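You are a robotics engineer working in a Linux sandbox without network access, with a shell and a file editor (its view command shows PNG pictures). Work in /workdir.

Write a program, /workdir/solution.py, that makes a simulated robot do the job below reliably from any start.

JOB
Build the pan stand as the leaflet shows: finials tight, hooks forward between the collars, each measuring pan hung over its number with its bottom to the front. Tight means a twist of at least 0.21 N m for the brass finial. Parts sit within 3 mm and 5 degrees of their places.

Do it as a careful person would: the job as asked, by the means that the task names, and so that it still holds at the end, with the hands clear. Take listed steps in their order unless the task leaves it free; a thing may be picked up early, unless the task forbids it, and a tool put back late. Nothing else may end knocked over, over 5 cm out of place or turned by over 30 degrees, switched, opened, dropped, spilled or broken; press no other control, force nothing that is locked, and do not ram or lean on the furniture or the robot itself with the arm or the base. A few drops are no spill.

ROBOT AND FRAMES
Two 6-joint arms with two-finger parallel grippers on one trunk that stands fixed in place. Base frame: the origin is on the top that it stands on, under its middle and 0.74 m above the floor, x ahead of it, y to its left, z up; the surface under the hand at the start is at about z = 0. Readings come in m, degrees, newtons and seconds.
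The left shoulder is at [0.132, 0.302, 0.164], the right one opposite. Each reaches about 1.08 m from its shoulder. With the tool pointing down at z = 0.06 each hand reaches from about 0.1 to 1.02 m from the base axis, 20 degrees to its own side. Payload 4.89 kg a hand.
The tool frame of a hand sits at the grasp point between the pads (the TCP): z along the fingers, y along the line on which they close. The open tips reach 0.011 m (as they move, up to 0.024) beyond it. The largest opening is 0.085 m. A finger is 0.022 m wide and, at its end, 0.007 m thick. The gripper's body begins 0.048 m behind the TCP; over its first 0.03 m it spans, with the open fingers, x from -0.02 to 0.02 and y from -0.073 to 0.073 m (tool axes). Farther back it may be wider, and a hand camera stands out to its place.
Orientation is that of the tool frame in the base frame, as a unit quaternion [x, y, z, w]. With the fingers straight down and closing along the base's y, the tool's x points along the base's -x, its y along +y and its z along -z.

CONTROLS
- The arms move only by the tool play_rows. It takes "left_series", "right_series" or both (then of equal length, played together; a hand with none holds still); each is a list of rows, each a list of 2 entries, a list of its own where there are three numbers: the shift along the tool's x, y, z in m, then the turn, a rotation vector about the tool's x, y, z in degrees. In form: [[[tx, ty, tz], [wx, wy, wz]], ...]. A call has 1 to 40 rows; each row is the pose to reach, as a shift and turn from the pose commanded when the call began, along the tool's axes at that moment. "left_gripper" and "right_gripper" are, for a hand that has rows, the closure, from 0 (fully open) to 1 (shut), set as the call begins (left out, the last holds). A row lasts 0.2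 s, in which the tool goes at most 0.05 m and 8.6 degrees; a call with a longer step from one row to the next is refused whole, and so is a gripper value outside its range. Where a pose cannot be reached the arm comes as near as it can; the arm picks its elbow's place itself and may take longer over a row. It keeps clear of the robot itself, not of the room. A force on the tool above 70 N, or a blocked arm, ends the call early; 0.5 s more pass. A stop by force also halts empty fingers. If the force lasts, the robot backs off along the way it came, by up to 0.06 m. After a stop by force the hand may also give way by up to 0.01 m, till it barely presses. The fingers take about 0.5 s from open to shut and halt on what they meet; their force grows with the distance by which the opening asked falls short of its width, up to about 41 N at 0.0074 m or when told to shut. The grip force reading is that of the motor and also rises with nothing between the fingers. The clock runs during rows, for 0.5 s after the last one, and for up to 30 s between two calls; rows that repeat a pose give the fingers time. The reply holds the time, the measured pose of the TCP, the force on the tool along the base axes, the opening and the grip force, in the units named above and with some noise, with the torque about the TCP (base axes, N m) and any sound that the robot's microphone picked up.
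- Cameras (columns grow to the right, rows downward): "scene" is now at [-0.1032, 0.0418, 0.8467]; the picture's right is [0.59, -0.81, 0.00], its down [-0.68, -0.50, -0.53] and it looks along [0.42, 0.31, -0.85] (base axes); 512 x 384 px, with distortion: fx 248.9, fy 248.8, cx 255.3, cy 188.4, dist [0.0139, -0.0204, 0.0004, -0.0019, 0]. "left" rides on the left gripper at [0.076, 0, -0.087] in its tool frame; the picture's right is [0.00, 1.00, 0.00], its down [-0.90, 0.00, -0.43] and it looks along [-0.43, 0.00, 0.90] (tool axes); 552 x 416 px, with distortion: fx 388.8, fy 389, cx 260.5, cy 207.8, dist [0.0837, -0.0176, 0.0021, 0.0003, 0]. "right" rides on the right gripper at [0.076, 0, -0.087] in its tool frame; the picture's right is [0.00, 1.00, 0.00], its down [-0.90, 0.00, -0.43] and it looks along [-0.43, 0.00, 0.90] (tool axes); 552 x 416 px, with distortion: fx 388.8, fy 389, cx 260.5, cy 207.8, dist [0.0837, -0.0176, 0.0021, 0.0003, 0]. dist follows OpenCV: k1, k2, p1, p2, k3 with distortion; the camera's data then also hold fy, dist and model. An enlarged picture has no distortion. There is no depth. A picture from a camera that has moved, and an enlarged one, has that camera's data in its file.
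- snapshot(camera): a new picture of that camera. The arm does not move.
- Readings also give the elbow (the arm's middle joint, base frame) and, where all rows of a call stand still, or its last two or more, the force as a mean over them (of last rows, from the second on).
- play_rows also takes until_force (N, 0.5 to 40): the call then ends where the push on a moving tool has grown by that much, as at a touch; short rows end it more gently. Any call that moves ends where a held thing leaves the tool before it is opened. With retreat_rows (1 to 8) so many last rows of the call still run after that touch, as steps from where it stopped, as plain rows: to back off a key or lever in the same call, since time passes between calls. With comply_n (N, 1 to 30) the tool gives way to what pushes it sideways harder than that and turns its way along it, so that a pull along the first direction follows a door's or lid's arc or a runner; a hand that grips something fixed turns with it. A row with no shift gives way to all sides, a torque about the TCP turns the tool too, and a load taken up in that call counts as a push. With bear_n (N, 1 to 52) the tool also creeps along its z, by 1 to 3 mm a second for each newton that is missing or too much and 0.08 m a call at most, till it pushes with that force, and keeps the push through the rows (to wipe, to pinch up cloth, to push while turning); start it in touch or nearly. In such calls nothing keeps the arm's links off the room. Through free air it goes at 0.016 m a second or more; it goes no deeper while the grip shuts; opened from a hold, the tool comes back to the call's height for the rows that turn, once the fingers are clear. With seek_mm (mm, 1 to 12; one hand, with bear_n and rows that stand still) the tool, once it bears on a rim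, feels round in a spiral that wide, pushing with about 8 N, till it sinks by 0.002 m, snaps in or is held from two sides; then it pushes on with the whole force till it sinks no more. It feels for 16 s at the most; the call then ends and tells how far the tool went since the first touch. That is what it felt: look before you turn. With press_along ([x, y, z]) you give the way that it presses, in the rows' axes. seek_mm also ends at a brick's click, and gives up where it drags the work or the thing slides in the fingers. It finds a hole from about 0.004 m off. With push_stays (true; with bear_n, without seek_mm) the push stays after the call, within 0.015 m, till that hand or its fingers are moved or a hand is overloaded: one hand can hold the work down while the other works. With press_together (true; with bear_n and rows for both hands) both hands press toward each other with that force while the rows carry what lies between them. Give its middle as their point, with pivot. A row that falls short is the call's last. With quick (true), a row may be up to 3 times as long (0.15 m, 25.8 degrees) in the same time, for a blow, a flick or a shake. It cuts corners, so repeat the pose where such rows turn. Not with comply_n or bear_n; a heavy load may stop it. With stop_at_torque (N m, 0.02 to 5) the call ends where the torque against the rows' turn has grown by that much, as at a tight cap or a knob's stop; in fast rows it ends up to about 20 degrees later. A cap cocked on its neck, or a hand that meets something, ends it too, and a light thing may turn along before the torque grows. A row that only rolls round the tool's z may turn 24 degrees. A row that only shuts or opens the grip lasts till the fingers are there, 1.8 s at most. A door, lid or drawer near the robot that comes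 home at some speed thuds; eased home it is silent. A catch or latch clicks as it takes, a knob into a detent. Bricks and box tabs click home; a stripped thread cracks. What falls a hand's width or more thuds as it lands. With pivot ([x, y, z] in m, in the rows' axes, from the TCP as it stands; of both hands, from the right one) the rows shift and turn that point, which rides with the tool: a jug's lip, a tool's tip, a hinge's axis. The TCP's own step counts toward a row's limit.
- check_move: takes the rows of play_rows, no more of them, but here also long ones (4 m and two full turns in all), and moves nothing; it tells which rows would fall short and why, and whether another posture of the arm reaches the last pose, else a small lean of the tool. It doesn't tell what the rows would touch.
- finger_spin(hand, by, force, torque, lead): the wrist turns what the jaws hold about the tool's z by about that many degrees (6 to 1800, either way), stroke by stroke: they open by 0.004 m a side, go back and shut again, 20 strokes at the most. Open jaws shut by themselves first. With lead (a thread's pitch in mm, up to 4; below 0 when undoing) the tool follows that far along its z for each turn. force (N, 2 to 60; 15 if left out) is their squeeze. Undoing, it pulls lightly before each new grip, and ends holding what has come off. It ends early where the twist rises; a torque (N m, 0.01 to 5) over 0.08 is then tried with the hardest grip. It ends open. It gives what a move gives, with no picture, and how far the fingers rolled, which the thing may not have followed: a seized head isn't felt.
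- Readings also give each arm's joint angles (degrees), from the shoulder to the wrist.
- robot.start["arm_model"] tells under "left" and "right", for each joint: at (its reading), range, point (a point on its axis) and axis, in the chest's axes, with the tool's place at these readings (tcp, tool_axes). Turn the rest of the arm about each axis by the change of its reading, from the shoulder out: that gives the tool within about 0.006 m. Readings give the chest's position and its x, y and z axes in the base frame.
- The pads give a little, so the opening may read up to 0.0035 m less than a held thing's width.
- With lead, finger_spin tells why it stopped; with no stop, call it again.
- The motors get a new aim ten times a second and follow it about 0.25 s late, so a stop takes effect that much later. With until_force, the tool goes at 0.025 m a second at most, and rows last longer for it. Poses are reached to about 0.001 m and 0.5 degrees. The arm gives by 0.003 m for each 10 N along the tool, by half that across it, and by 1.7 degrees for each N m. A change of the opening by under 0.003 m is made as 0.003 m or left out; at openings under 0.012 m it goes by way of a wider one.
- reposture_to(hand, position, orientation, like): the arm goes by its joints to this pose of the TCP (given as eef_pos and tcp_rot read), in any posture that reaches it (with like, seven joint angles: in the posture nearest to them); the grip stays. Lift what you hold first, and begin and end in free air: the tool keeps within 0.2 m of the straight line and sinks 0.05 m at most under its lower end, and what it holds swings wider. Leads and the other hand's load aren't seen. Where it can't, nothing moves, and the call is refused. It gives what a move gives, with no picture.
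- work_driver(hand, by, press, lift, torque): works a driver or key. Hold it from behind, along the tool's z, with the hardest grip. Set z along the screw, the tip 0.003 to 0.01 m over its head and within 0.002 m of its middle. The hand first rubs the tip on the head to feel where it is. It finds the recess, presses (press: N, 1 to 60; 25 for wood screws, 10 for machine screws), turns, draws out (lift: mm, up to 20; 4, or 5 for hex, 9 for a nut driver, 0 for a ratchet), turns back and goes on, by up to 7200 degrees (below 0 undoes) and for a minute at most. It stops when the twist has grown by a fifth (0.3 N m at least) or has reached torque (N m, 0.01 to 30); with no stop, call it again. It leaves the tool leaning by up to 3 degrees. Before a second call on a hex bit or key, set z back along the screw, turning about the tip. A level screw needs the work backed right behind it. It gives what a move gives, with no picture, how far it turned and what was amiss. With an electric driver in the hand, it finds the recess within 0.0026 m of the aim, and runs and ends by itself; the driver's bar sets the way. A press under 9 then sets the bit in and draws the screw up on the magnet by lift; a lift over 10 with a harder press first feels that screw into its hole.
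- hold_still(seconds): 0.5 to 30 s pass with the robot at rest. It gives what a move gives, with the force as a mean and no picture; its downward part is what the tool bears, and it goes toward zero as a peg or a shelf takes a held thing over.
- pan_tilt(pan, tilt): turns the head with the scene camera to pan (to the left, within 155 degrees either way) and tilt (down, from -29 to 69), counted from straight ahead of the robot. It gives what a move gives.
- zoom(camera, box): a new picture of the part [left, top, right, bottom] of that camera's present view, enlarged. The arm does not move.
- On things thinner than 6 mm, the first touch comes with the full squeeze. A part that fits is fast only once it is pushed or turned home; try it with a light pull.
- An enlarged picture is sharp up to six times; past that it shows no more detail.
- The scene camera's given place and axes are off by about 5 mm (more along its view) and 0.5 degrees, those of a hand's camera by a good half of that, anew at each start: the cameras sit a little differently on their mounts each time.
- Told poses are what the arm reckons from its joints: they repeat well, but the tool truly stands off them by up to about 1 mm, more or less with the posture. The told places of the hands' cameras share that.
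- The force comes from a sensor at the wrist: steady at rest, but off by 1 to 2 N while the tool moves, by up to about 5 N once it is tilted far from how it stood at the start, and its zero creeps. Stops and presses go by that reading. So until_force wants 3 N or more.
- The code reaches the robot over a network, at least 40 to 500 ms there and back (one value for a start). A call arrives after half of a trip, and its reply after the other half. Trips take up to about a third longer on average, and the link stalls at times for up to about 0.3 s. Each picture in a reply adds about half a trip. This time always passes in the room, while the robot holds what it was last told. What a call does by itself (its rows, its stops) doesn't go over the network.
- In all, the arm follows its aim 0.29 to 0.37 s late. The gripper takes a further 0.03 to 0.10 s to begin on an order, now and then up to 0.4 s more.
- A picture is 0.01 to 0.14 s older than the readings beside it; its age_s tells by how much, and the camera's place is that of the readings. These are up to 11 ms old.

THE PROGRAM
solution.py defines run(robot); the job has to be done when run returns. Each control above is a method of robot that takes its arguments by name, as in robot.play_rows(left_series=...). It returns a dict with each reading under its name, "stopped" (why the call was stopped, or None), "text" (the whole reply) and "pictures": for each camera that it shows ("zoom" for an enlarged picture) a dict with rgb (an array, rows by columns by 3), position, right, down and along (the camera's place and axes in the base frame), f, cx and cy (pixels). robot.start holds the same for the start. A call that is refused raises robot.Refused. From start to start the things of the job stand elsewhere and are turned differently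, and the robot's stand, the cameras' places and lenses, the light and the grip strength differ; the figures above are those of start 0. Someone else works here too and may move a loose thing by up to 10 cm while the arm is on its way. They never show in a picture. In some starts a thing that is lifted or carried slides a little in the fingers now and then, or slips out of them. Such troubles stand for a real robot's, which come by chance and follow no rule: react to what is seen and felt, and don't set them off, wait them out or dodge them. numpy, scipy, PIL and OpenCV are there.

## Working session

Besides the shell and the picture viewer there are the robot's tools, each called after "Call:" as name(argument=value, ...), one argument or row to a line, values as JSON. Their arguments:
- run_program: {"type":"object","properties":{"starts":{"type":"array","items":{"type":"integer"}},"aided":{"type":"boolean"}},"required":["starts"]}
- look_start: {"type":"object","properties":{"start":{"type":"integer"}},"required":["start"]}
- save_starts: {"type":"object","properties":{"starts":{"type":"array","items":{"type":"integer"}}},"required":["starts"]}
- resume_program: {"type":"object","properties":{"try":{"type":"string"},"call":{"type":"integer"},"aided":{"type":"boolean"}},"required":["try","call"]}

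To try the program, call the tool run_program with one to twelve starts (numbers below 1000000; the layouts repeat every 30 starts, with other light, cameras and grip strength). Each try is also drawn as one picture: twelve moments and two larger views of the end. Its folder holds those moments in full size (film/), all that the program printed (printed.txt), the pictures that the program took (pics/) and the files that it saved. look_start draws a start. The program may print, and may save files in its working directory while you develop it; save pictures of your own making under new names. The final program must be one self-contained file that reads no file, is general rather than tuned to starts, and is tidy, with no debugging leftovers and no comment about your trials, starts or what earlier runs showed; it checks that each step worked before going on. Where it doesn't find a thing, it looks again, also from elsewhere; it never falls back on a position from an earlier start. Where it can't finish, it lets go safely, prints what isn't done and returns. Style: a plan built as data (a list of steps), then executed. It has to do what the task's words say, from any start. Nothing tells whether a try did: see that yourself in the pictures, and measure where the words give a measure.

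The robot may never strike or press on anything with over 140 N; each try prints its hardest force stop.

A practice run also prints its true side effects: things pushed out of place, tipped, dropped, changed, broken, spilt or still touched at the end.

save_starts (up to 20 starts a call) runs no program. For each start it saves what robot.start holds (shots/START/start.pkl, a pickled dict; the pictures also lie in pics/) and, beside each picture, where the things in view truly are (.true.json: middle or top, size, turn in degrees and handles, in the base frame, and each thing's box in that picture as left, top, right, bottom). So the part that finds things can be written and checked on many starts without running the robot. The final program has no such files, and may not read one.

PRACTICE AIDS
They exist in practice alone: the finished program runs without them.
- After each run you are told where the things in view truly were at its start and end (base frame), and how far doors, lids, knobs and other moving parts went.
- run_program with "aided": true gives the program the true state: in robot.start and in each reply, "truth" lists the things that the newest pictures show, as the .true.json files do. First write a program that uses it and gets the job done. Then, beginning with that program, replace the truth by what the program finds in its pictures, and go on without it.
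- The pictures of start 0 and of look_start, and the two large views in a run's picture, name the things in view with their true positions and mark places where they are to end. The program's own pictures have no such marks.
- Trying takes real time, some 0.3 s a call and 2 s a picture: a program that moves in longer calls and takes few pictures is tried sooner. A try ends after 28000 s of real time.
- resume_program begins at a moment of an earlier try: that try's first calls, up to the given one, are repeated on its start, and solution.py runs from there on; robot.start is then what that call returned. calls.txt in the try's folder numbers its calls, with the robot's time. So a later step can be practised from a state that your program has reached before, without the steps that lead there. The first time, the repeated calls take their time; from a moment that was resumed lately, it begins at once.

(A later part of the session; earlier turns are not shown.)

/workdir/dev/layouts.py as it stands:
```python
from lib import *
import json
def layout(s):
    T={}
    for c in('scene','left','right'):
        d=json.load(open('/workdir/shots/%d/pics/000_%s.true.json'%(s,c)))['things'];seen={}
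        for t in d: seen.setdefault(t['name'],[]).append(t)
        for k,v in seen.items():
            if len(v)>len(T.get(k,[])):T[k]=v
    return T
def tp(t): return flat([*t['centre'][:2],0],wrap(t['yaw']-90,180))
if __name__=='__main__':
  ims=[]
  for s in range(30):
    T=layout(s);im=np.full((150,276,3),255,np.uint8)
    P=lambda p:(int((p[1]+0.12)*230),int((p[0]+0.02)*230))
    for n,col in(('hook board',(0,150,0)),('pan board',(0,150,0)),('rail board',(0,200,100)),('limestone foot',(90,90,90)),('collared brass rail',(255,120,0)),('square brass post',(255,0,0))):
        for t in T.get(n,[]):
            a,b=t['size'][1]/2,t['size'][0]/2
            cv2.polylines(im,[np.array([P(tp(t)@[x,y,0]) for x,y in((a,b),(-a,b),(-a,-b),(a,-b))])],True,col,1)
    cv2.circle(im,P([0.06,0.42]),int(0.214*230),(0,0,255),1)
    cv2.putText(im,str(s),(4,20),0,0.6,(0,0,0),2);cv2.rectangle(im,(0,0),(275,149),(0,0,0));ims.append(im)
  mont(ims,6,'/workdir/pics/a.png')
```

```bash
cd /workdir; cat src/50_parts.py src/30_motion.py
```

```text
# ---------------------------------------------------------------- the parts (shapes in mm, places in m)

def square(x, y, half, low, high):
    return block([x - half, y - half, low], [x + half, y + half, high])


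def circle(centre, radius, axis=Z):
    return rod(centre, centre, radius, axis)


def mat(a, b):
    return [block([-a, -b, 12], [a, b, 12]), block([-a - 3, -b - 3, 0], [a + 3, b + 3, 11.9], drawn=False)]


def pan(radius, depth):
    """Origin in the middle of the bottom's outside, z out of it, x along the handle."""
    ring, face = radius + HANDLE, 3 - depth
    return [circle([0, 0, 0], radius - 0.7), rod([0, 0, -depth], [0, 0, -0.8], radius),
            block([radius - 1, -5.5, -depth + 0.1], [ring - 8, 5.5, face - 0.1]),
            rod([ring, 0, -depth], [ring, 0, face], 10.7), circle([ring, 0, face], 6.7), circle([ring, 0, -depth], 6.7)]


HANDLE = 51.9
SOCKETS = (-160, 160)
FLOOR = 0.0213
SEATS = (-108, -36, 36, 108)
WIRE = np.array([[10.5, 0, -14.7], [10.5, 0, -41.7], [21, 0, -49.6], [36.1, 0, -37.6]])
PANS = {'25 ml pan': (19.5, 24.1), '40 ml pan': (22.4, 28.7), '60 ml pan': (25.4, 32.8), '80 ml pan': (28.6, 34.5)}

FOOT_MARKS = [block([34, -145, 22.2], [54.2, 145, 22.2])] + \
             [s for y in SOCKETS for s in (square(0, y, 14.1, 22, 47), square(0, y, 9.6, 47, 47))]
FOOT = [block([-59.7, -184.5, 0], [59.7, 184.5, 21.5])] + FOOT_MARKS
POST = [square(0, 0, 8, 0, 200), rod([0, 0, 199], [0, 0, 220.4], 3.95), circle([0, 0, 222], 3)]
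BAR = [block([-6.85, -171.8, -6.85], [6.85, 171.8, 6.85])] + \
      [block([-8.75, y + d - 1.7, -8.75], [8.75, y + d + 1.7, 8.75]) for y in SEATS for d in (-10.5, 10.5)]
HOLES = [circle([0, y, z], 4.9) for y in SOCKETS for z in (-7, 7)] + [block([-7, -172, -7], [7, 172, 7], drawn=False)]
FINIAL = [rod([0, 0, 4.3], [0, 0, 14.6], 13.1), ball([0, 0, 23.7], 7.7), rod([0, 0, 0], [0, 0, 4.5], 7.5), circle([0, 0, 0], 4),
          rod([0, 0, 14], [0, 0, 19], 5, drawn=False)]
HOOK = [block([-9.4, -6.85, -2], [9.4, 6.85, 0]), block([7.4, -6.8, -22.3], [10, 6.8, -0.5]),
        block([-10, -6.8, -14.4], [-7.4, 6.8, -0.5])] + [rod(a, b, 1.1) for a, b in zip(WIRE, WIRE[1:])]
HOOK_BOARD = mat(135, 115) + [block([-7, -108, 59], [7, 108, 73])] + [square(-100, y, 14, 12, 36) for y in (-50, 50)]
PAN_BOARD = mat(165, 110)
RAIL_BOARD = mat(30, 185) + [block([-25, y - 5, 12], [25, y + 5, 18]) for y in (-72, 72)]


class Part:
    """A thing on the table: its shape, how it is told from others, how it can lie, and where it is.

    levels, yaws and cell set the grid on which it is sought as it lies at first, slack how far a fit may move it.
    likes are the turns that leave it as it is. pinches are pairs of points (mm) that the pads can press.
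    lies are the ways to set it down, the most useful first, each with the lean from which it settles into it."""

    def __init__(self, name, shape, telling=None, enough=0.4, levels=(0,), yaws=range(-40, 41, 2), cell=0.004,
                 slack=(8, 8, 1, 0.3, 0.3, 3), likes=(np.eye(3),), pinches=(), lies=()):
        self.name, self.shape, self.telling, self.enough = name, shape, telling, enough
        self.levels, self.yaws, self.cell, self.slack = levels, list(yaws), cell, slack
        self.likes, self.pinches, self.lies = np.array(likes), np.array(pinches) / 1000, list(lies)
        self.skin = np.vstack([solid.edges(np.array([50, 0.3, 0]), 0.004) for solid in shape])[:, :3]
        self.top, self.middle = self.skin[:, 2].max(), (self.skin.min(0) + self.skin.max(0)) / 2
        self.size = np.linalg.norm(self.skin - self.middle, axis=1).max()
        self.base = self.local = self.origin = None
        self.rivals = []

    @property
    def pose(self):
        return self.base.pose @ self.local if self.base else self.local

    @pose.setter
    def pose(self, pose):
        self.local = self.base.pose.inv() @ pose if self.base else pose

    def rest(self, base, local):
        """Lets the part ride on another one (or on none) at a pose in that one's frame."""
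        self.base, self.local = base, local

    def lose(self):
        self.rest(None, None)

    def solids(self, pose=None):
        return [solid.placed(pose or self.pose) for solid in self.shape if solid.half.min() > 0]

    def score(self, views, pose):
        whole = support(views, self.shape, pose)
        return whole if self.telling is None else min(whole, support(views, self.telling, pose))

    def sights(self):
        """Directions from which the part looks different, some 14 degrees apart."""
        z, a = np.linspace(1, -1, 1500), 2.4 * np.arange(1500)
        kept = np.zeros((0, 3))
        for way in np.c_[np.sqrt(1 - z * z) * np.cos(a), np.sqrt(1 - z * z) * np.sin(a), z]:
            if not np.any(self.likes @ way @ kept.T > 0.97):
                kept = np.vstack([kept, way])
        return kept


def across(middle, way, width):
    return [np.add(middle, side * width / 2 * np.asarray(way)) for side in (-1, 1)]


def kit():
    """All the things of the job, by name."""
    quarters, outward = range(0, 360, 90), turn(Y, 90)
    parts = [Part('foot', FOOT, slack=(8, 8, 0, 0, 0, 3)), Part('hook board', HOOK_BOARD, enough=0.35),
             Part('pan board', PAN_BOARD, enough=0.6), Part('rail board', RAIL_BOARD)]
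    parts += [Part('rail', BAR, enough=0.3, levels=(0.009, 0.027), yaws=np.arange(-90, 90, 1.5), cell=0.002,
                   slack=(8, 8, 8, 3, 3, 3), likes=[turn(Y, a) @ turn(X, b) for a in quarters for b in (0, 180)],
                   pinches=[across([0, y, 0], way, 14) for y in (0, -65, 65) for way in (X, Z)], lies=[(np.eye(3), 10)])]
    parts += [Part('post %d' % k, POST, enough=0.35, levels=(0.012,), yaws=range(-45, 45, 6), cell=0.001,
                   slack=(2, 2, 0, 1.5, 1.5, 3), likes=[turn(Z, a) for a in quarters],
                   pinches=[across([0, 0, z], way, 16) for z in (104, 135, 75) for way in (Y, X)],
                   lies=[(outward @ turn(Z, 180), 10)]) for k in (1, 2)]
    parts += [Part('finial %d' % k, FINIAL, enough=0.42, levels=(0.012, 0), yaws=[0], cell=0.002,
                   slack=(5, 5, 0, 0, 0, 0), likes=[turn(Z, a) for a in range(0, 360, 3)],
                   pinches=[across([0, 0, 11], turn(Z, a) @ Y, 27.5) for a in (0, 30, -30, 60, -60, 90)] + [across([0, 0, 15.7], Z, 31.4)],
                   lies=[(np.eye(3), 14), (turn(Y, 120) @ turn(Z, 180), 30)]) for k in (1, 2)]
    parts += [Part('hook %d' % k, HOOK, enough=0.25, levels=(0.075,), yaws=range(-20, 21, 4), cell=0.001,
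                   slack=(2, 4, 0, 0.3, 1, 2),
                   pinches=[across([0, 0, -6], X, 20), across([0, 0, -7], Y, 14), [[-10, 0, -14.4], [10, 0, 0]], [[-10, 0, 0], [22, 0, -51]]],
                   lies=[(outward @ turn(Z, a), 55) for a in (90, -90)]) for k in (1, 2, 3, 4)]
    pans = [Part(name, pan(radius, depth), pan(radius, depth)[:2], 0.38, (depth / 1000 + 0.012, depth / 1000),
                 range(0, 360, 4), 0.002, (5, 5, 0, 0, 0, 4),
                 pinches=[across([0, 0, -0.4 * depth], turn(Z, a) @ Y, 2 * radius) for a in range(0, 180, 20)]
                 + [across([0, 0, -depth / 2], Z, depth), across([radius + 20, 0, 1.5 - depth], Y, 11)],
                 lies=[(turn(Z, 180), 40)] + [(outward @ turn(Z, a), 15) for a in (80, -80, 115, -115)] + [(turn(Z, 90) @ turn(X, 180), 30)])
            for name, (radius, depth) in PANS.items()]
    for part in pans:
        part.rivals = [other for other in pans if other is not part]
    return {part.name: part for part in parts + pans}

# ---------------------------------------------------------------- moving the left arm

FULL_OPENING = 0.0853
ROOM = 0.012
GIVE = np.array([0.00015, 0.00015, 0.0003])


def finger_tip(opening):
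    """How far the finger tips reach beyond the TCP at an opening."""
    return float(np.interp(opening, [0, 0.02, 0.04, 0.06, 0.075, FULL_OPENING],
                           [0.024, 0.0237, 0.022, 0.0186, 0.0147, 0.011]))


def finger_balls(opening):
    y, tip, rods = opening / 2, finger_tip(opening), []
    for s in (-1, 1):
        rods += [balls([x, s * (y + 0.0036), tip - 0.004], [x, s * (y + 0.0036), tip - 0.024], 0.004) for x in (-0.0075, 0, 0.0075)]
        rods += [balls([x, s * (y + 0.007), tip - 0.028], [x, s * (y + 0.007), tip - 0.038], 0.007) for x in (-0.005, 0.005)]
        rods += [balls([0, s * (y + 0.014), tip - 0.042], [0, s * (y + 0.021), -0.05], 0.014)]
    return np.vstack(rods)


def eased(count):
    """Shares of a way, slow at both ends."""
    return (1 - np.cos(np.pi * np.arange(1, count + 1) / count)) / 2


class Hand:
    """The left hand: readings, straight moves, and planned moves that keep off the obstacles."""

    def __init__(self, robot, obstacles):
        self.robot, self.obstacles = robot, obstacles
        self.kin = Kinematics(robot.start)
        self.load = None
        self.read(robot.start)
        self.aim = self.pose

    def read(self, reply):
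        self.reply = reply
        self.pose = Pose(reply['left_eef_pos'], Rotation.from_quat(reply['left_tcp_rot']).as_matrix())
        self.q = np.array(reply['left_joint angles'])[JOINTS]
        self.opening = reply['left_opening']
        self.force, self.torque = np.array(reply['left_wrist_force']), np.array(reply['left_torque'])
        return reply

    def play(self, poses, opening=None, **options):
        """Plays poses as rows. Returns why it stopped early, or None."""
        if opening is not None:
            options['left_gripper'] = float(np.clip(1 - opening / FULL_OPENING, 0, 1))
        for k in range(0, len(poses), 40):
            way = [self.aim] + poses[k:k + 40]
            steps = [self.aim.inv() @ pose for pose in way[1:]]
            rows = [[s.p.tolist(), Rotation.from_matrix(s.R).as_rotvec(degrees=True).tolist()] for s in steps]
            reply = self.read(self.robot.play_rows(left_series=rows, **options))
            self.aim = way[-1]
            if 'bear_n' in options:
                self.aim = self.pose @ Pose(-GIVE * (self.force @ self.pose.R))
            elif 'out of reach' in reply['text']:
                self.aim = self.pose
            elif reply['stopped']:
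                passed = [a.toward(b, s) for a, b in zip(way, way[1:]) for s in np.linspace(0, 1, 9)]
                self.aim = min(passed, key=lambda pose: np.dot(pose.gap(self.pose), [1, 0.001]))
                if self.aim.gap(self.pose)[0] > 0.003:
                    self.aim = self.pose
            if self.load is not None and (self.opening < 0.002 or 'left the tool' in reply['text']):
                raise Slipped('what was held has slipped out of the fingers')
            if reply['stopped']:
                return reply['stopped']
        return None

    def line(self, goal, speed=0.1, **options):
        """Moves straight to a pose."""
        far, degrees = self.aim.gap(goal)
        count = int(np.ceil(np.pi / 2 * max(far / (0.2 * speed), degrees / 7, 0.6)))
        return self.play([self.aim.toward(goal, s) for s in eased(count)] + [goal], **options)

    def grip(self, opening):
        """Drives the fingers toward an opening and returns the opening that they reach."""
        self.play([self.aim] * 3, opening=opening)
        return self.opening

    def route(self, goal, opening=None):
        """Joint angles to pass on the way to a pose, or None if no way with room is found."""
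        end = self.kin.solve(goal)
        if end is None:
            return None
        obstacles, bulk = self.obstacles(), finger_balls(self.opening if opening is None else opening)
        if self.load is not None:
            bulk = np.vstack([bulk, self.load])
        first, last = self.kin.clearance([self.q, end], obstacles, bulk)
        if last < 0.002:
            return None

        def variants(pose, q):
            out = [q]
            for z, x in itertools.product((pose.p[2], pose.p[2] + 0.06, 0.22, 0.3, 0.34), (0, 0.42, 0.48, 0.55)):
                if pose.p[2] <= z <= 0.34:
                    other = self.kin.solve(Pose([max(x, pose.p[0]), pose.p[1], z], pose.R))
                    if other is not None and all(np.abs(other - o).max() > 1 for o in out):
                        out.append(other)
            return out

        known = {}

        def free(a, b):
            key = (a.tobytes(), b.tobytes())
            if key not in known:
                q = np.linspace(a, b, int(np.abs((b - a) * [1, 1, 1, 0.6, 0.6, 0.5]).max() / 1.5) + 2)
                need = np.full(len(q), ROOM)
                for edge, room in ((self.q, first), (end, last)):
                    need = np.minimum(need, room - 0.001 + 0.0006 * np.abs(q - edge).max(1))
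                known[key] = bool(np.all(self.kin.clearance(q, obstacles, bulk) >= need))
            return known[key]

        ways = [[self.q, a, b, end] for a in variants(self.pose, self.q) for b in variants(goal, end)]
        ways.sort(key=lambda way: np.linalg.norm(np.diff(way, axis=0)[:, :5], axis=1).sum())
        for way in ways:
            if free(way[0], way[1]) and free(way[2], way[3]) and free(way[1], way[2]):
                return way
        return None

    def go(self, goal, speed=0.2, opening=None):
        """Moves to a pose by a way that keeps off all that is known."""
        way = self.route(goal, opening)
        if way is None:
            raise Trouble('no free way to %s' % goal)
        poses = []
        for a, b in zip(way, way[1:]):
            if np.abs(b - a).max() > 1e-6:
                along = self.kin.poses(np.linspace(a, b, 13))
                far, degrees = 12 * np.max([u.gap(v) for u, v in zip(along, along[1:])], axis=0)
                count = int(np.ceil(np.pi / 2 * max(far / (0.2 * speed), degrees / 7.5, 1)))
                poses += self.kin.poses(a + np.outer(eased(count), b - a))
        stopped = self.play(poses[:-1] + [goal, goal], opening)
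        if stopped:
            raise Trouble(stopped)
        for _ in range(3):
            far, degrees = self.pose.gap(goal)
            if far < 0.0012 and degrees < 0.55:
                return
            self.aim = self.pose
            self.line(goal, 0.05)
        if self.pose.gap(goal)[0] > 0.004:
            raise Trouble('the arm fell short of %s' % goal)
```

```bash
cd /workdir; cat dev/dry.py dev/dryall.sh dev/dropstat.py dev/debug.py dev/mk.py
```

```text
"""Runs the plan without vision or physics on a layout, to test the motion planning."""
from layouts import *
import io,contextlib,lib
G=vars(lib)
def truth(s):
    T=layout(s);hb=tp(T['hook board'][0]) if 'hook board' in T else flat(np.mean([t['centre'] for t in T['square brass post']],0)*[1,1,0]+[0.1,0,0])
    foot=tp(T['limestone foot'][0]) if 'limestone foot' in T else flat(hb.p+[-0.1,0.34,0])
    r=T['collared brass rail'][0];rail=tp(r).shifted(r['centre'][2]*Z)
    if s in(5,17,23,28): rail=rail@Pose(R=turn(Y,-90))
    rb=tp(T['rail board'][0]) if 'rail board' in T else (rail.levelled() if rail.p[2]>0.02 else flat(foot.p+[0.19,0,0]))
    pb=tp(T['pan board'][0]) if 'pan board' in T else flat([hb.p[0]-0.008,foot.p[1]+0.335,0])
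    P={'foot':foot,'hook board':hb,'rail':rail,'rail board':rb,'pan board':pb}
    for k,t in enumerate(sorted(T['brass finial'],key=lambda t:t['centre'][1]),1): P['finial %d'%k]=flat([*t['centre'][:2],0.012])
    for n,(x,y) in zip(PANS,((-0.045,-0.05),(0.113,0.05),(-0.045,0.05),(0.113,-0.05))): P[n]=pb@flat([x,y,0.012+PANS[n][1]/1000],180)
    return P
class Dummy:
    def __init__(s,tool): s.tool=tool;s.screens=[];s.pose=tool@CAMERA;s.twin=None
class Dry:
    Refused=RuntimeError
    def __init__(s,start): s.start=start;s.r={k:v for k,v in start.items() if k.startswith('left')};s.r.update(text='',stopped=None,right_eef_pos=[0,-1,0]);s.rows=0;s.worst=(1,'');s.step='';s.width=0.028;s.kin=Kinematics(start)
    def set(s,P):
        q=s.kin.solve(P);a=np.zeros(7)
        if q is None: s.worst=(-1,s.step+' unreachable');q=s.b.hand.q
        a[JOINTS]=q;s.r.update({'left_eef_pos':P.p,'left_tcp_rot':Rotation.from_matrix(P.R).as_quat(),'left_joint angles':a});return q
    def play_rows(s,left_series=None,left_gripper=None,**k):
        if left_series:
            qs=[s.set(s.b.hand.aim@Pose(p,turn(w,1))) for p,w in left_series];s.rows+=len(qs)+3
            if np.abs(np.diff([s.b.hand.q]+qs,axis=0)).max()>30: s.worst=(-2,s.step+' jump')
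            c=s.kin.clearance(qs[::2],s.b.obstacles())
            if c.min()<s.worst[0]:
                import traceback
                s.worst=(c.min(),s.step+('' if c.min()>0.007 else ' '+'/'.join(f.name for f in traceback.extract_stack()[-5:-2])+' '+blame(s.b,s.kin.poses(qs[::2][c.argmin()])[0],0.05)))
        if left_gripper is not None: s.r['left_opening']=s.width if left_gripper==1 else (1-left_gripper)*FULL_OPENING
        return dict(s.r)
    def finger_spin(s,**k): s.set(s.b.hand.pose.shifted(-0.006*Z));return dict(s.r,stopped='twist',text='twist')
def patch(P,robot):
    G['fit']=lambda views,shape,guess,*a,**k:guess
    G['support']=lambda views,shape,pose:0.9 if shape is not HOLES or abs(pose.R[:,2]@robot.b.rail.pose.R[:,2])>0.7 else 0.1
    Bench.look=lambda b,at=None:Dummy(b.hand.pose)
    def spot(b,part,*a,**k):
        if part.pose is None or part.fallen: part.pose=P[part.name]
        return True
    Bench.spot=spot
    def wall(b):
        robot.b=b;b.wall=P['hook board'].p[0]-0.612;b.fixtures.append(block([-900,-2000,0],[b.wall*1000,2000,2000]))
    Bench.find_wall=wall;Bench.park_right_arm=lambda b:None
    def lower(b,pose,force=8): b.put(pose);return 0.0
    Handler.lower=lower
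    if not hasattr(Handler,'_reach'): Handler._reach=Handler.reach
    def reach(b,part,*a,**k):
        robot.width=0.066 if 'board' in part.name else {'foot':.028,'post':.016,'rail':.014,'fini':.028,'hook':.019}.get(part.name[:4]) or PANS[part.name][0]/500
        c=Handler._reach(b,part,*a,**k);robot.log.append((part.name,round(angle(b.hand.pose.R[:,2],-Z))));return c
    Handler.reach=reach
_choose=Handler.choose;WHY=['']
def choose(b,part,grips,goals=(),but=()):
    c=_choose(b,part,grips,goals,but)
    if c is None and VERBOSE:
        def room(g,o): return min([b.room(part.pose@g,o,[part]),b.room(backed(part.pose@g,HOVER),o)]+[b.room(x@g,o,[part,*but]) for x in goals])
        g,o=max(grips,key=lambda go:room(*go))
        WHY[0]='%s at %s wall %.3f tool %s: '%(part.name,part.pose.p,b.wall,(part.pose@g).R[:,2])+' | '.join([blame(b,part.pose@g,o,[part]),blame(b,backed(part.pose@g,HOVER),o)]+[blame(b,x@g,o,[part,*but]) for x in goals])+(' foot %s'%b.foot.pose.p[:2])
    return c
Handler.choose=choose;VERBOSE=os.environ.get('V')
def dry(s,hook=None):
    P=truth(s);robot=Dry(pickle.load(open('/workdir/shots/%d/start.pkl'%s,'rb')));robot.log=[];patch(P,robot);fails=[]
    def execute(b,plan):
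        robot.b=b
        for name,step,*a in plan:
            robot.step=name;t=time.time()
            try:
                if hook: hook(b,name,P)
                step(*a)
            except Trouble as e:
                fails.append('%s: %s'%(name,e) if not VERBOSE else '' if fails and 'pan' in name and 'hook' in ''.join(fails) else '\n    %s: %s'%(name,WHY[0] if 'no room' in str(e) or 'no place' in str(e) else e))
                if b.held: b.held.pose=Pose([5,5,5]);b.held=b.grip=b.hand.load=None
                if not name.startswith(('hook','fin')) and 'pan' not in name: break
            if time.time()-t>25: fails.append('%s slow %.0f'%(name,time.time()-t))
    G['execute']=execute
    with contextlib.redirect_stdout(io.StringIO()): G['run'](robot)
    return robot,fails,P
if __name__=='__main__':
    for s in map(int,sys.argv[1:]):
        t=time.time();r,fails,P=dry(s);b=r.b
        print(s,'%.0fs rows %d'%(time.time()-t,r.rows),'worst %.0f %s'%(r.worst[0]*1000,r.worst[1]),'move',np.round((b.foot.pose.p-P['foot'].p)[:2]*1000),'%.0f'%b.foot.pose.yaw,'takes',len(r.log),'board',np.round(b.parts['rail board'].pose.gap(P['rail board']),3),*fails,flush=True)
#!/bin/bash
cd /workdir/dev; export OMP_NUM_THREADS=1 OPENBLAS_NUM_THREADS=1
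L=(${@:-$(seq 0 29)}); n=${#L[@]}; h=$(((n+1)/2))
python3 dry.py ${L[@]:0:$h} > /tmp/d1.txt 2>&1 & python3 dry.py ${L[@]:$h} > /tmp/d2.txt 2>&1; wait; cat /tmp/d1.txt /tmp/d2.txt

# dev only: drops finials, hooks and pans on their way and photographs them
import pickle
_play0=Hand.play;ARM=[None];DROPS=[];B=[None]
def play(self,poses,opening=None,**o):
    if ARM[0] is not None and self.load is not None and len(poses)>14 and not o:
        k=int(ARM[0]*(len(poses)-2))+1;ARM[0]=None;rest=(poses[k:]+[poses[-1]]*8)[:8]
        _play0(self,poses[:k]);_play0(self,rest[:2],opening=min(self.opening+0.008,FULL_OPENING));_play0(self,rest[2:5],opening=0)
    return _play0(self,poses,opening,**o)
Hand.play=play
_take0=Handler.take
def take(b,part,*a,**k):
    _take0(b,part,*a,**k)
    if part.name[:4] in('fini','hook') or 'pan' in part.name: ARM[0]=min(DICE[0].uniform(0.1,1.3),1)
Handler.take=take;DICE=[None]
TRUE={'fini':'brass finial','hook':'saddle hook','25 m':'tiny measuring pan','40 m':'small measuring pan','60 m':'medium measuring pan','80 m':'large measuring pan'}
class Tap:
    def __init__(s,r): s.r=r;s.last=[]
    def __getattr__(s,n):
        a=getattr(s.r,n)
        if n not in('snapshot','zoom'): return a
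        def call(**k):
            r=a(**k);t=r.get('truth',[]);s.last=t.get('things',t) if isinstance(t,dict) else t;return r
        return call
def attempt(b,name,step,*args):
    if DICE[0] is None: DICE[0]=np.random.default_rng(int(abs(b.hand.pose.p[0])*1e6));b.robot=Tap(b.robot)
    if 'ml' in name:
        for k,y in enumerate(SEATS,1): b.parts['hook %d'%(5-k)].rest(b.rail,Pose([0,y/1000,0.0092]))
        b.refit=lambda part,*a,**k: True if part.name[:4] in('rail','hook') else Bench.refit(b,part,*a,**k)
    try: step(*args);return True
    except (Trouble,b.robot.Refused) as t:
        print(name,t)
        if not isinstance(t,Slipped): return name[:4] in('fini','hook') or 'ml' in name
    part=b.held;at=(b.hand.pose@b.grip).p;STOP[0]=False;b.forget();part.pose=Pose([5,5,5])
    rec=dict(name=part.name,at=at,far=[],near=[]);seen={}
    for dx,dy in((0.06,0),(0.06,0.18),(0.06,-0.18)):
        v=b.look_at([max(at[0]+dx,0.45),at[1]+dy,0],0.4)
        if v:
            rec['far'].append(v.n);LOG[v.n]['truth']=b.robot.last
            for t in b.robot.last:
                if t['name']==TRUE[part.name[:4]] and all(np.linalg.norm(np.subtract(t['centre'],d['true']['centre']))>0.012 for d in DROPS if d.get('true')):
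                    c=np.array(t['centre'])
                    if 'pan' in part.name or all(np.linalg.norm((c-p.pose.p)[:2])>0.02 or abs(c[2]-0.049)>0.003 and part.name[0]=='h' for p in b.parts.values() if p.shape is part.shape and p.pose is not None): rec['true']=t
    if 'true' in rec:
        c=np.array(rec['true']['centre']);part.pose=flat(c*[1,1,0]+(0.05*Z if part.name[0]=='h' else 0.03*Z if 'pan' in part.name else 0*Z))
        for leans in((0,15,28,42),(35,48,25)):
            v=b.look_from(camera_over(c,0.19,lean,side) for lean in leans for side in ((0,-45,45) if leans[0]==0 else (-60,60,0,-100,100)))
            if v: rec['near'].append(v.n)
    print('DROP',rec);DROPS.append(rec);pickle.dump(DROPS,open('drops.pkl','wb'));return True


# ---- dev only
import pickle,time,traceback
np.set_printoptions(precision=4,suppress=True,linewidth=200)
LOG=[];STEP=[''];NCALL=[0];TRUTH={}
_fit,_score,_look=fit,Part.score,Bench.look
def _plain(shape): return [(s.kind,s.pose.p,s.pose.R,s.half,s.drawn) for s in shape]
def look(self,at=None):
    v=_look(self,at);v.n=len(LOG)
    LOG.append(dict(step=STEP[0],call=NCALL[0],rgb=cv2.imencode('.png',v.rgb)[1],pose=(v.pose.p,v.pose.R),tool=(v.tool.p,v.tool.R),f=v.f,centre=v.centre,dist=v.dist,opening=self.hand.opening,fits=[],held=self.held and self.held.name,grip=self.grip and (self.grip.p.copy(),self.grip.R),
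      parts={n:(p.pose.p,p.pose.R) for n,p in self.parts.items() if p.pose is not None}))
    return v
Bench.look=look
def fit(views,shape,pose,*a,**k):
    out=_fit(views,shape,pose,*a,**k)
    for v in views:
        if hasattr(v,'n') and len(LOG[v.n]['fits'])<12: LOG[v.n]['fits'].append((_plain(shape),(pose.p,pose.R),(out.p,out.R),_plain(v.screens)))
    return out
_refit,_spot=Bench.refit,Bench.spot
def refit(self,part,views,*a,**k):
    before=part.pose;S=[]
    def sc(s,vs,p): r=_score(s,vs,p);S.append((r,p));return r
    Part.score=sc;ok=_refit(self,part,views,*a,**k);Part.score=_score
    print('   refit',part.name,[v.n for v in views],'%.2f'%S[0][0],'' if ok else 'FAILED',before.inv()@S[0][1]);return ok
def spot(self,part,views,*a,**k):
    S=[]
    def sc(s,vs,p): r=_score(s,vs,p);S.append(r);return r
    Part.score=sc;ok=_spot(self,part,views,*a,**k);Part.score=_score
    print('   spot',part.name,[v.n for v in views],np.round(sorted(S)[::-1][:3],2),part.pose if ok else 'FAILED');return ok
Bench.refit,Bench.spot=refit,spot
_study=Finder.study
def study(self,part,point):
    n=len(LOG);t=time.time();s,p=_study(self,part,point)
    for e in LOG[n:]: e['fits']=[(_plain(part.shape),(p.p,p.R),(p.p,p.R),[])];e['study']=(part.name,point)
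    print('   study',part.name,np.round(point*1000),list(range(n,len(LOG))),'%.2f'%s,p,'up',np.round(p.R[2],2));return s,p
Finder.study=study
_inspect=Handler.inspect
def inspect(self,*a,**k):
    before=self.grip;S=[]
    def sc(s,vs,p): r=_score(s,vs,p);S.append(r);return r
    Part.score=sc
    try: return _inspect(self,*a,**k)
    finally:
        Part.score=_score;print('   inspect',len(LOG)-1,np.round(S,2),self.grip and before.inv()@self.grip)
Handler.inspect=inspect
class Spy:
    def __init__(s,r): s.r=r;s.start=r.start;s.Refused=r.Refused;s.clock=0
    def __getattr__(s,n):
        def call(**k):
            NCALL[0]+=1;r=getattr(s.r,n)(**k);s.clock=r.get('clock',s.clock)
            t=r['text'].split('clock')[0].strip() if n not in('snapshot','zoom') else ''
            if r.get('stopped') or n in('finger_spin',) or 'seek_mm' in k or any(w in r['text'] for w in('leant','out of reach','sound','heard','click','thud')): print('   #%d %s'%(NCALL[0],n),'|',brief(r['text']))
            return r
        return call
def brief(t):
    return ' '.join(l for l in t.split('\n') if not l.startswith(('left_','right_','chest','head','clock','left joints','right joints')))[:500].replace('the force on the tool changed by as much as was asked; the commanded pose now lies on the row\'s line, as far along as the tool got','touch')
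_run=run;_execute=globals().get('execute')
def run(robot):
    t0=time.time();spy=Spy(robot)
    if RESUME: spy.start={'left_torque':[0,0,0],**RESUME['start'],**RESUME['reply'],'pictures':{'left':RESUME['lens']}}
    START[0]=spy.start
    import sys,io
    out=sys.stdout;sys.stdout=buf=io.StringIO()
    try: _run(spy)
    except Exception: print(traceback.format_exc())
    sys.stdout=out;open('notes.txt','w').write(buf.getvalue());print(STEP[0],'|',buf.getvalue().strip().split('\n')[-1][:200])
    print('END clock %.0f real %.0f calls %d pics %d'%(spy.clock,time.time()-t0,NCALL[0],len(LOG)))
    pickle.dump(LOG,open('log.pkl','wb'))
def _state(b):
    P=lambda p:None if p is None else (p.p,p.R)
    d={k:P(v) for k,v in vars(b).items() if isinstance(v,Pose)}
    other={k:v for k,v in vars(b).items() if isinstance(v,(int,float,str,bool,np.floating))}
    return dict(poses=d,other=other,parts={n:P(p.pose) for n,p in b.parts.items()},bases={n:p.base and p.base.name for n,p in b.parts.items()},origins={n:P(p.origin) for n,p in b.parts.items()},before=[LOG[v.n] for v in b.before] if KEEP[0] else [],fixtures=_plain(b.fixtures),aim=P(b.hand.aim),held=b.held and b.held.name,
      start={k:v for k,v in START[0].items() if k in('arm_model','chest position')},lens={k:(np.zeros((416,552,3),np.uint8) if k=='rgb' else v) for k,v in START[0]['pictures']['left'].items()},
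      reply={k:v for k,v in b.hand.reply.items() if k.startswith('left')},call=NCALL[0])
_forget=Handler.forget;STOP=[False];KEEP=[False]
def forget(b):
    print('   SLIP',b.held.name,'hand',b.hand.pose,'part',b.hand.pose@b.grip,'from',b.held.origin)
    _forget(b);KEEP[0]=True;STATES[100+len([k for k in STATES if k>99])]=dict(_state(b),index=INDEX[0],name='slip');KEEP[0]=False;pickle.dump(STATES,open('states.pkl','wb'))
    if STOP[0]: raise SystemExit
Handler.forget=forget;INDEX=[0]
START=[None];RESUME=None;UNTIL=None;STATES={}
def execute(b,plan):
    first=0
    if RESUME:
        first=RESUME['index'];NCALL[0]=RESUME['call']
        for k,v in RESUME['poses'].items(): setattr(b,k,Pose(*v))
        for k,v in RESUME['other'].items(): setattr(b,k,v)
        for k,v in RESUME['parts'].items(): b.parts[k].pose=v and Pose(*v)
        for k,v in RESUME['bases'].items():
            if v: b.parts[k].rest(b.parts[v],b.parts[v].pose.inv()@b.parts[k].pose)
        for k,v in RESUME.get('origins',{}).items(): b.parts[k].origin=v and Pose(*v)
        for e in RESUME.get('before',[]):
            R=e['pose'][1];v=View(dict(rgb=cv2.imdecode(e['rgb'],1),position=e['pose'][0],right=R[:,0],down=R[:,1],along=R[:,2],f=e['f'][0],fy=e['f'][1],cx=e['centre'][0],cy=e['centre'][1],dist=e['dist']));v.tool=Pose(*e['tool']);v.n=len(LOG);LOG.append(e);b.before.append(v)
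        b.fixtures=[Solid(k,Pose(p,R),h,d) for k,p,R,h,d in RESUME['fixtures']];b.hand.aim=Pose(*RESUME['aim'])
        if RESUME['held']: b.hold(b.parts[RESUME['held']],b.grip)
    def wrapped(index,name,step):
        def f(*args):
            if index not in STATES: STATES[index]=dict(_state(b),index=index,name=name);pickle.dump(STATES,open('states.pkl','wb'))
            if UNTIL is not None and index>=UNTIL: raise SystemExit
            INDEX[0]=index;STEP[0]=name;print('== %d %s #%d t=%.0f'%(index,name,NCALL[0],b.robot.clock))
            step(*args)
            if 'site' in name: print('   foot',b.foot.pose,'site',b.site,'wall',b.wall,'mount',CAMERA.inv()@b.mount)
        return f
    plan=[(name,need,wrapped(k,name,step),*args) for k,(name,need,step,*args) in enumerate(plan)][first:]
    try:
        if _execute: _execute(b,plan)
        else:
            for name,step,*args in plan: step(*args)
        STATES[first+len(plan)]=dict(_state(b),index=first+len(plan),name='end');pickle.dump(STATES,open('states.pkl','wb'))
    except SystemExit: pass
import sys,glob,pickle,base64,zlib,ast,os
# usage: mk.py [from=RUN:INDEX] [until=N] [extra.py] [final]
o=dict(a.split('=') for a in sys.argv[1:] if '=' in a)
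s=''.join(open(f).read() for f in sorted(glob.glob('/workdir/src/[0-9]*.py')))
if 'final' not in sys.argv:
    s+=''.join(open(a).read() for a in sys.argv[1:] if a.endswith('.py'))
    s+=open('/workdir/dev/debug.py').read()
if 'from' in o:
    run,k=o['from'].split(':');run=sorted(glob.glob('/workdir/runs/%s*'%run))[-1]
    st=pickle.load(open(run+'/states.pkl','rb'))[int(k)]
    s+='import base64,zlib\nRESUME=pickle.loads(zlib.decompress(base64.b64decode(%r)))\n'%base64.b64encode(zlib.compress(pickle.dumps(st)))
    print('resume',os.path.basename(run),'call',st['call'],st['name'])
if 'until' in o: s+='UNTIL=%s\n'%o['until']
ast.parse(s);open('/workdir/solution.py','w').write(s)
```

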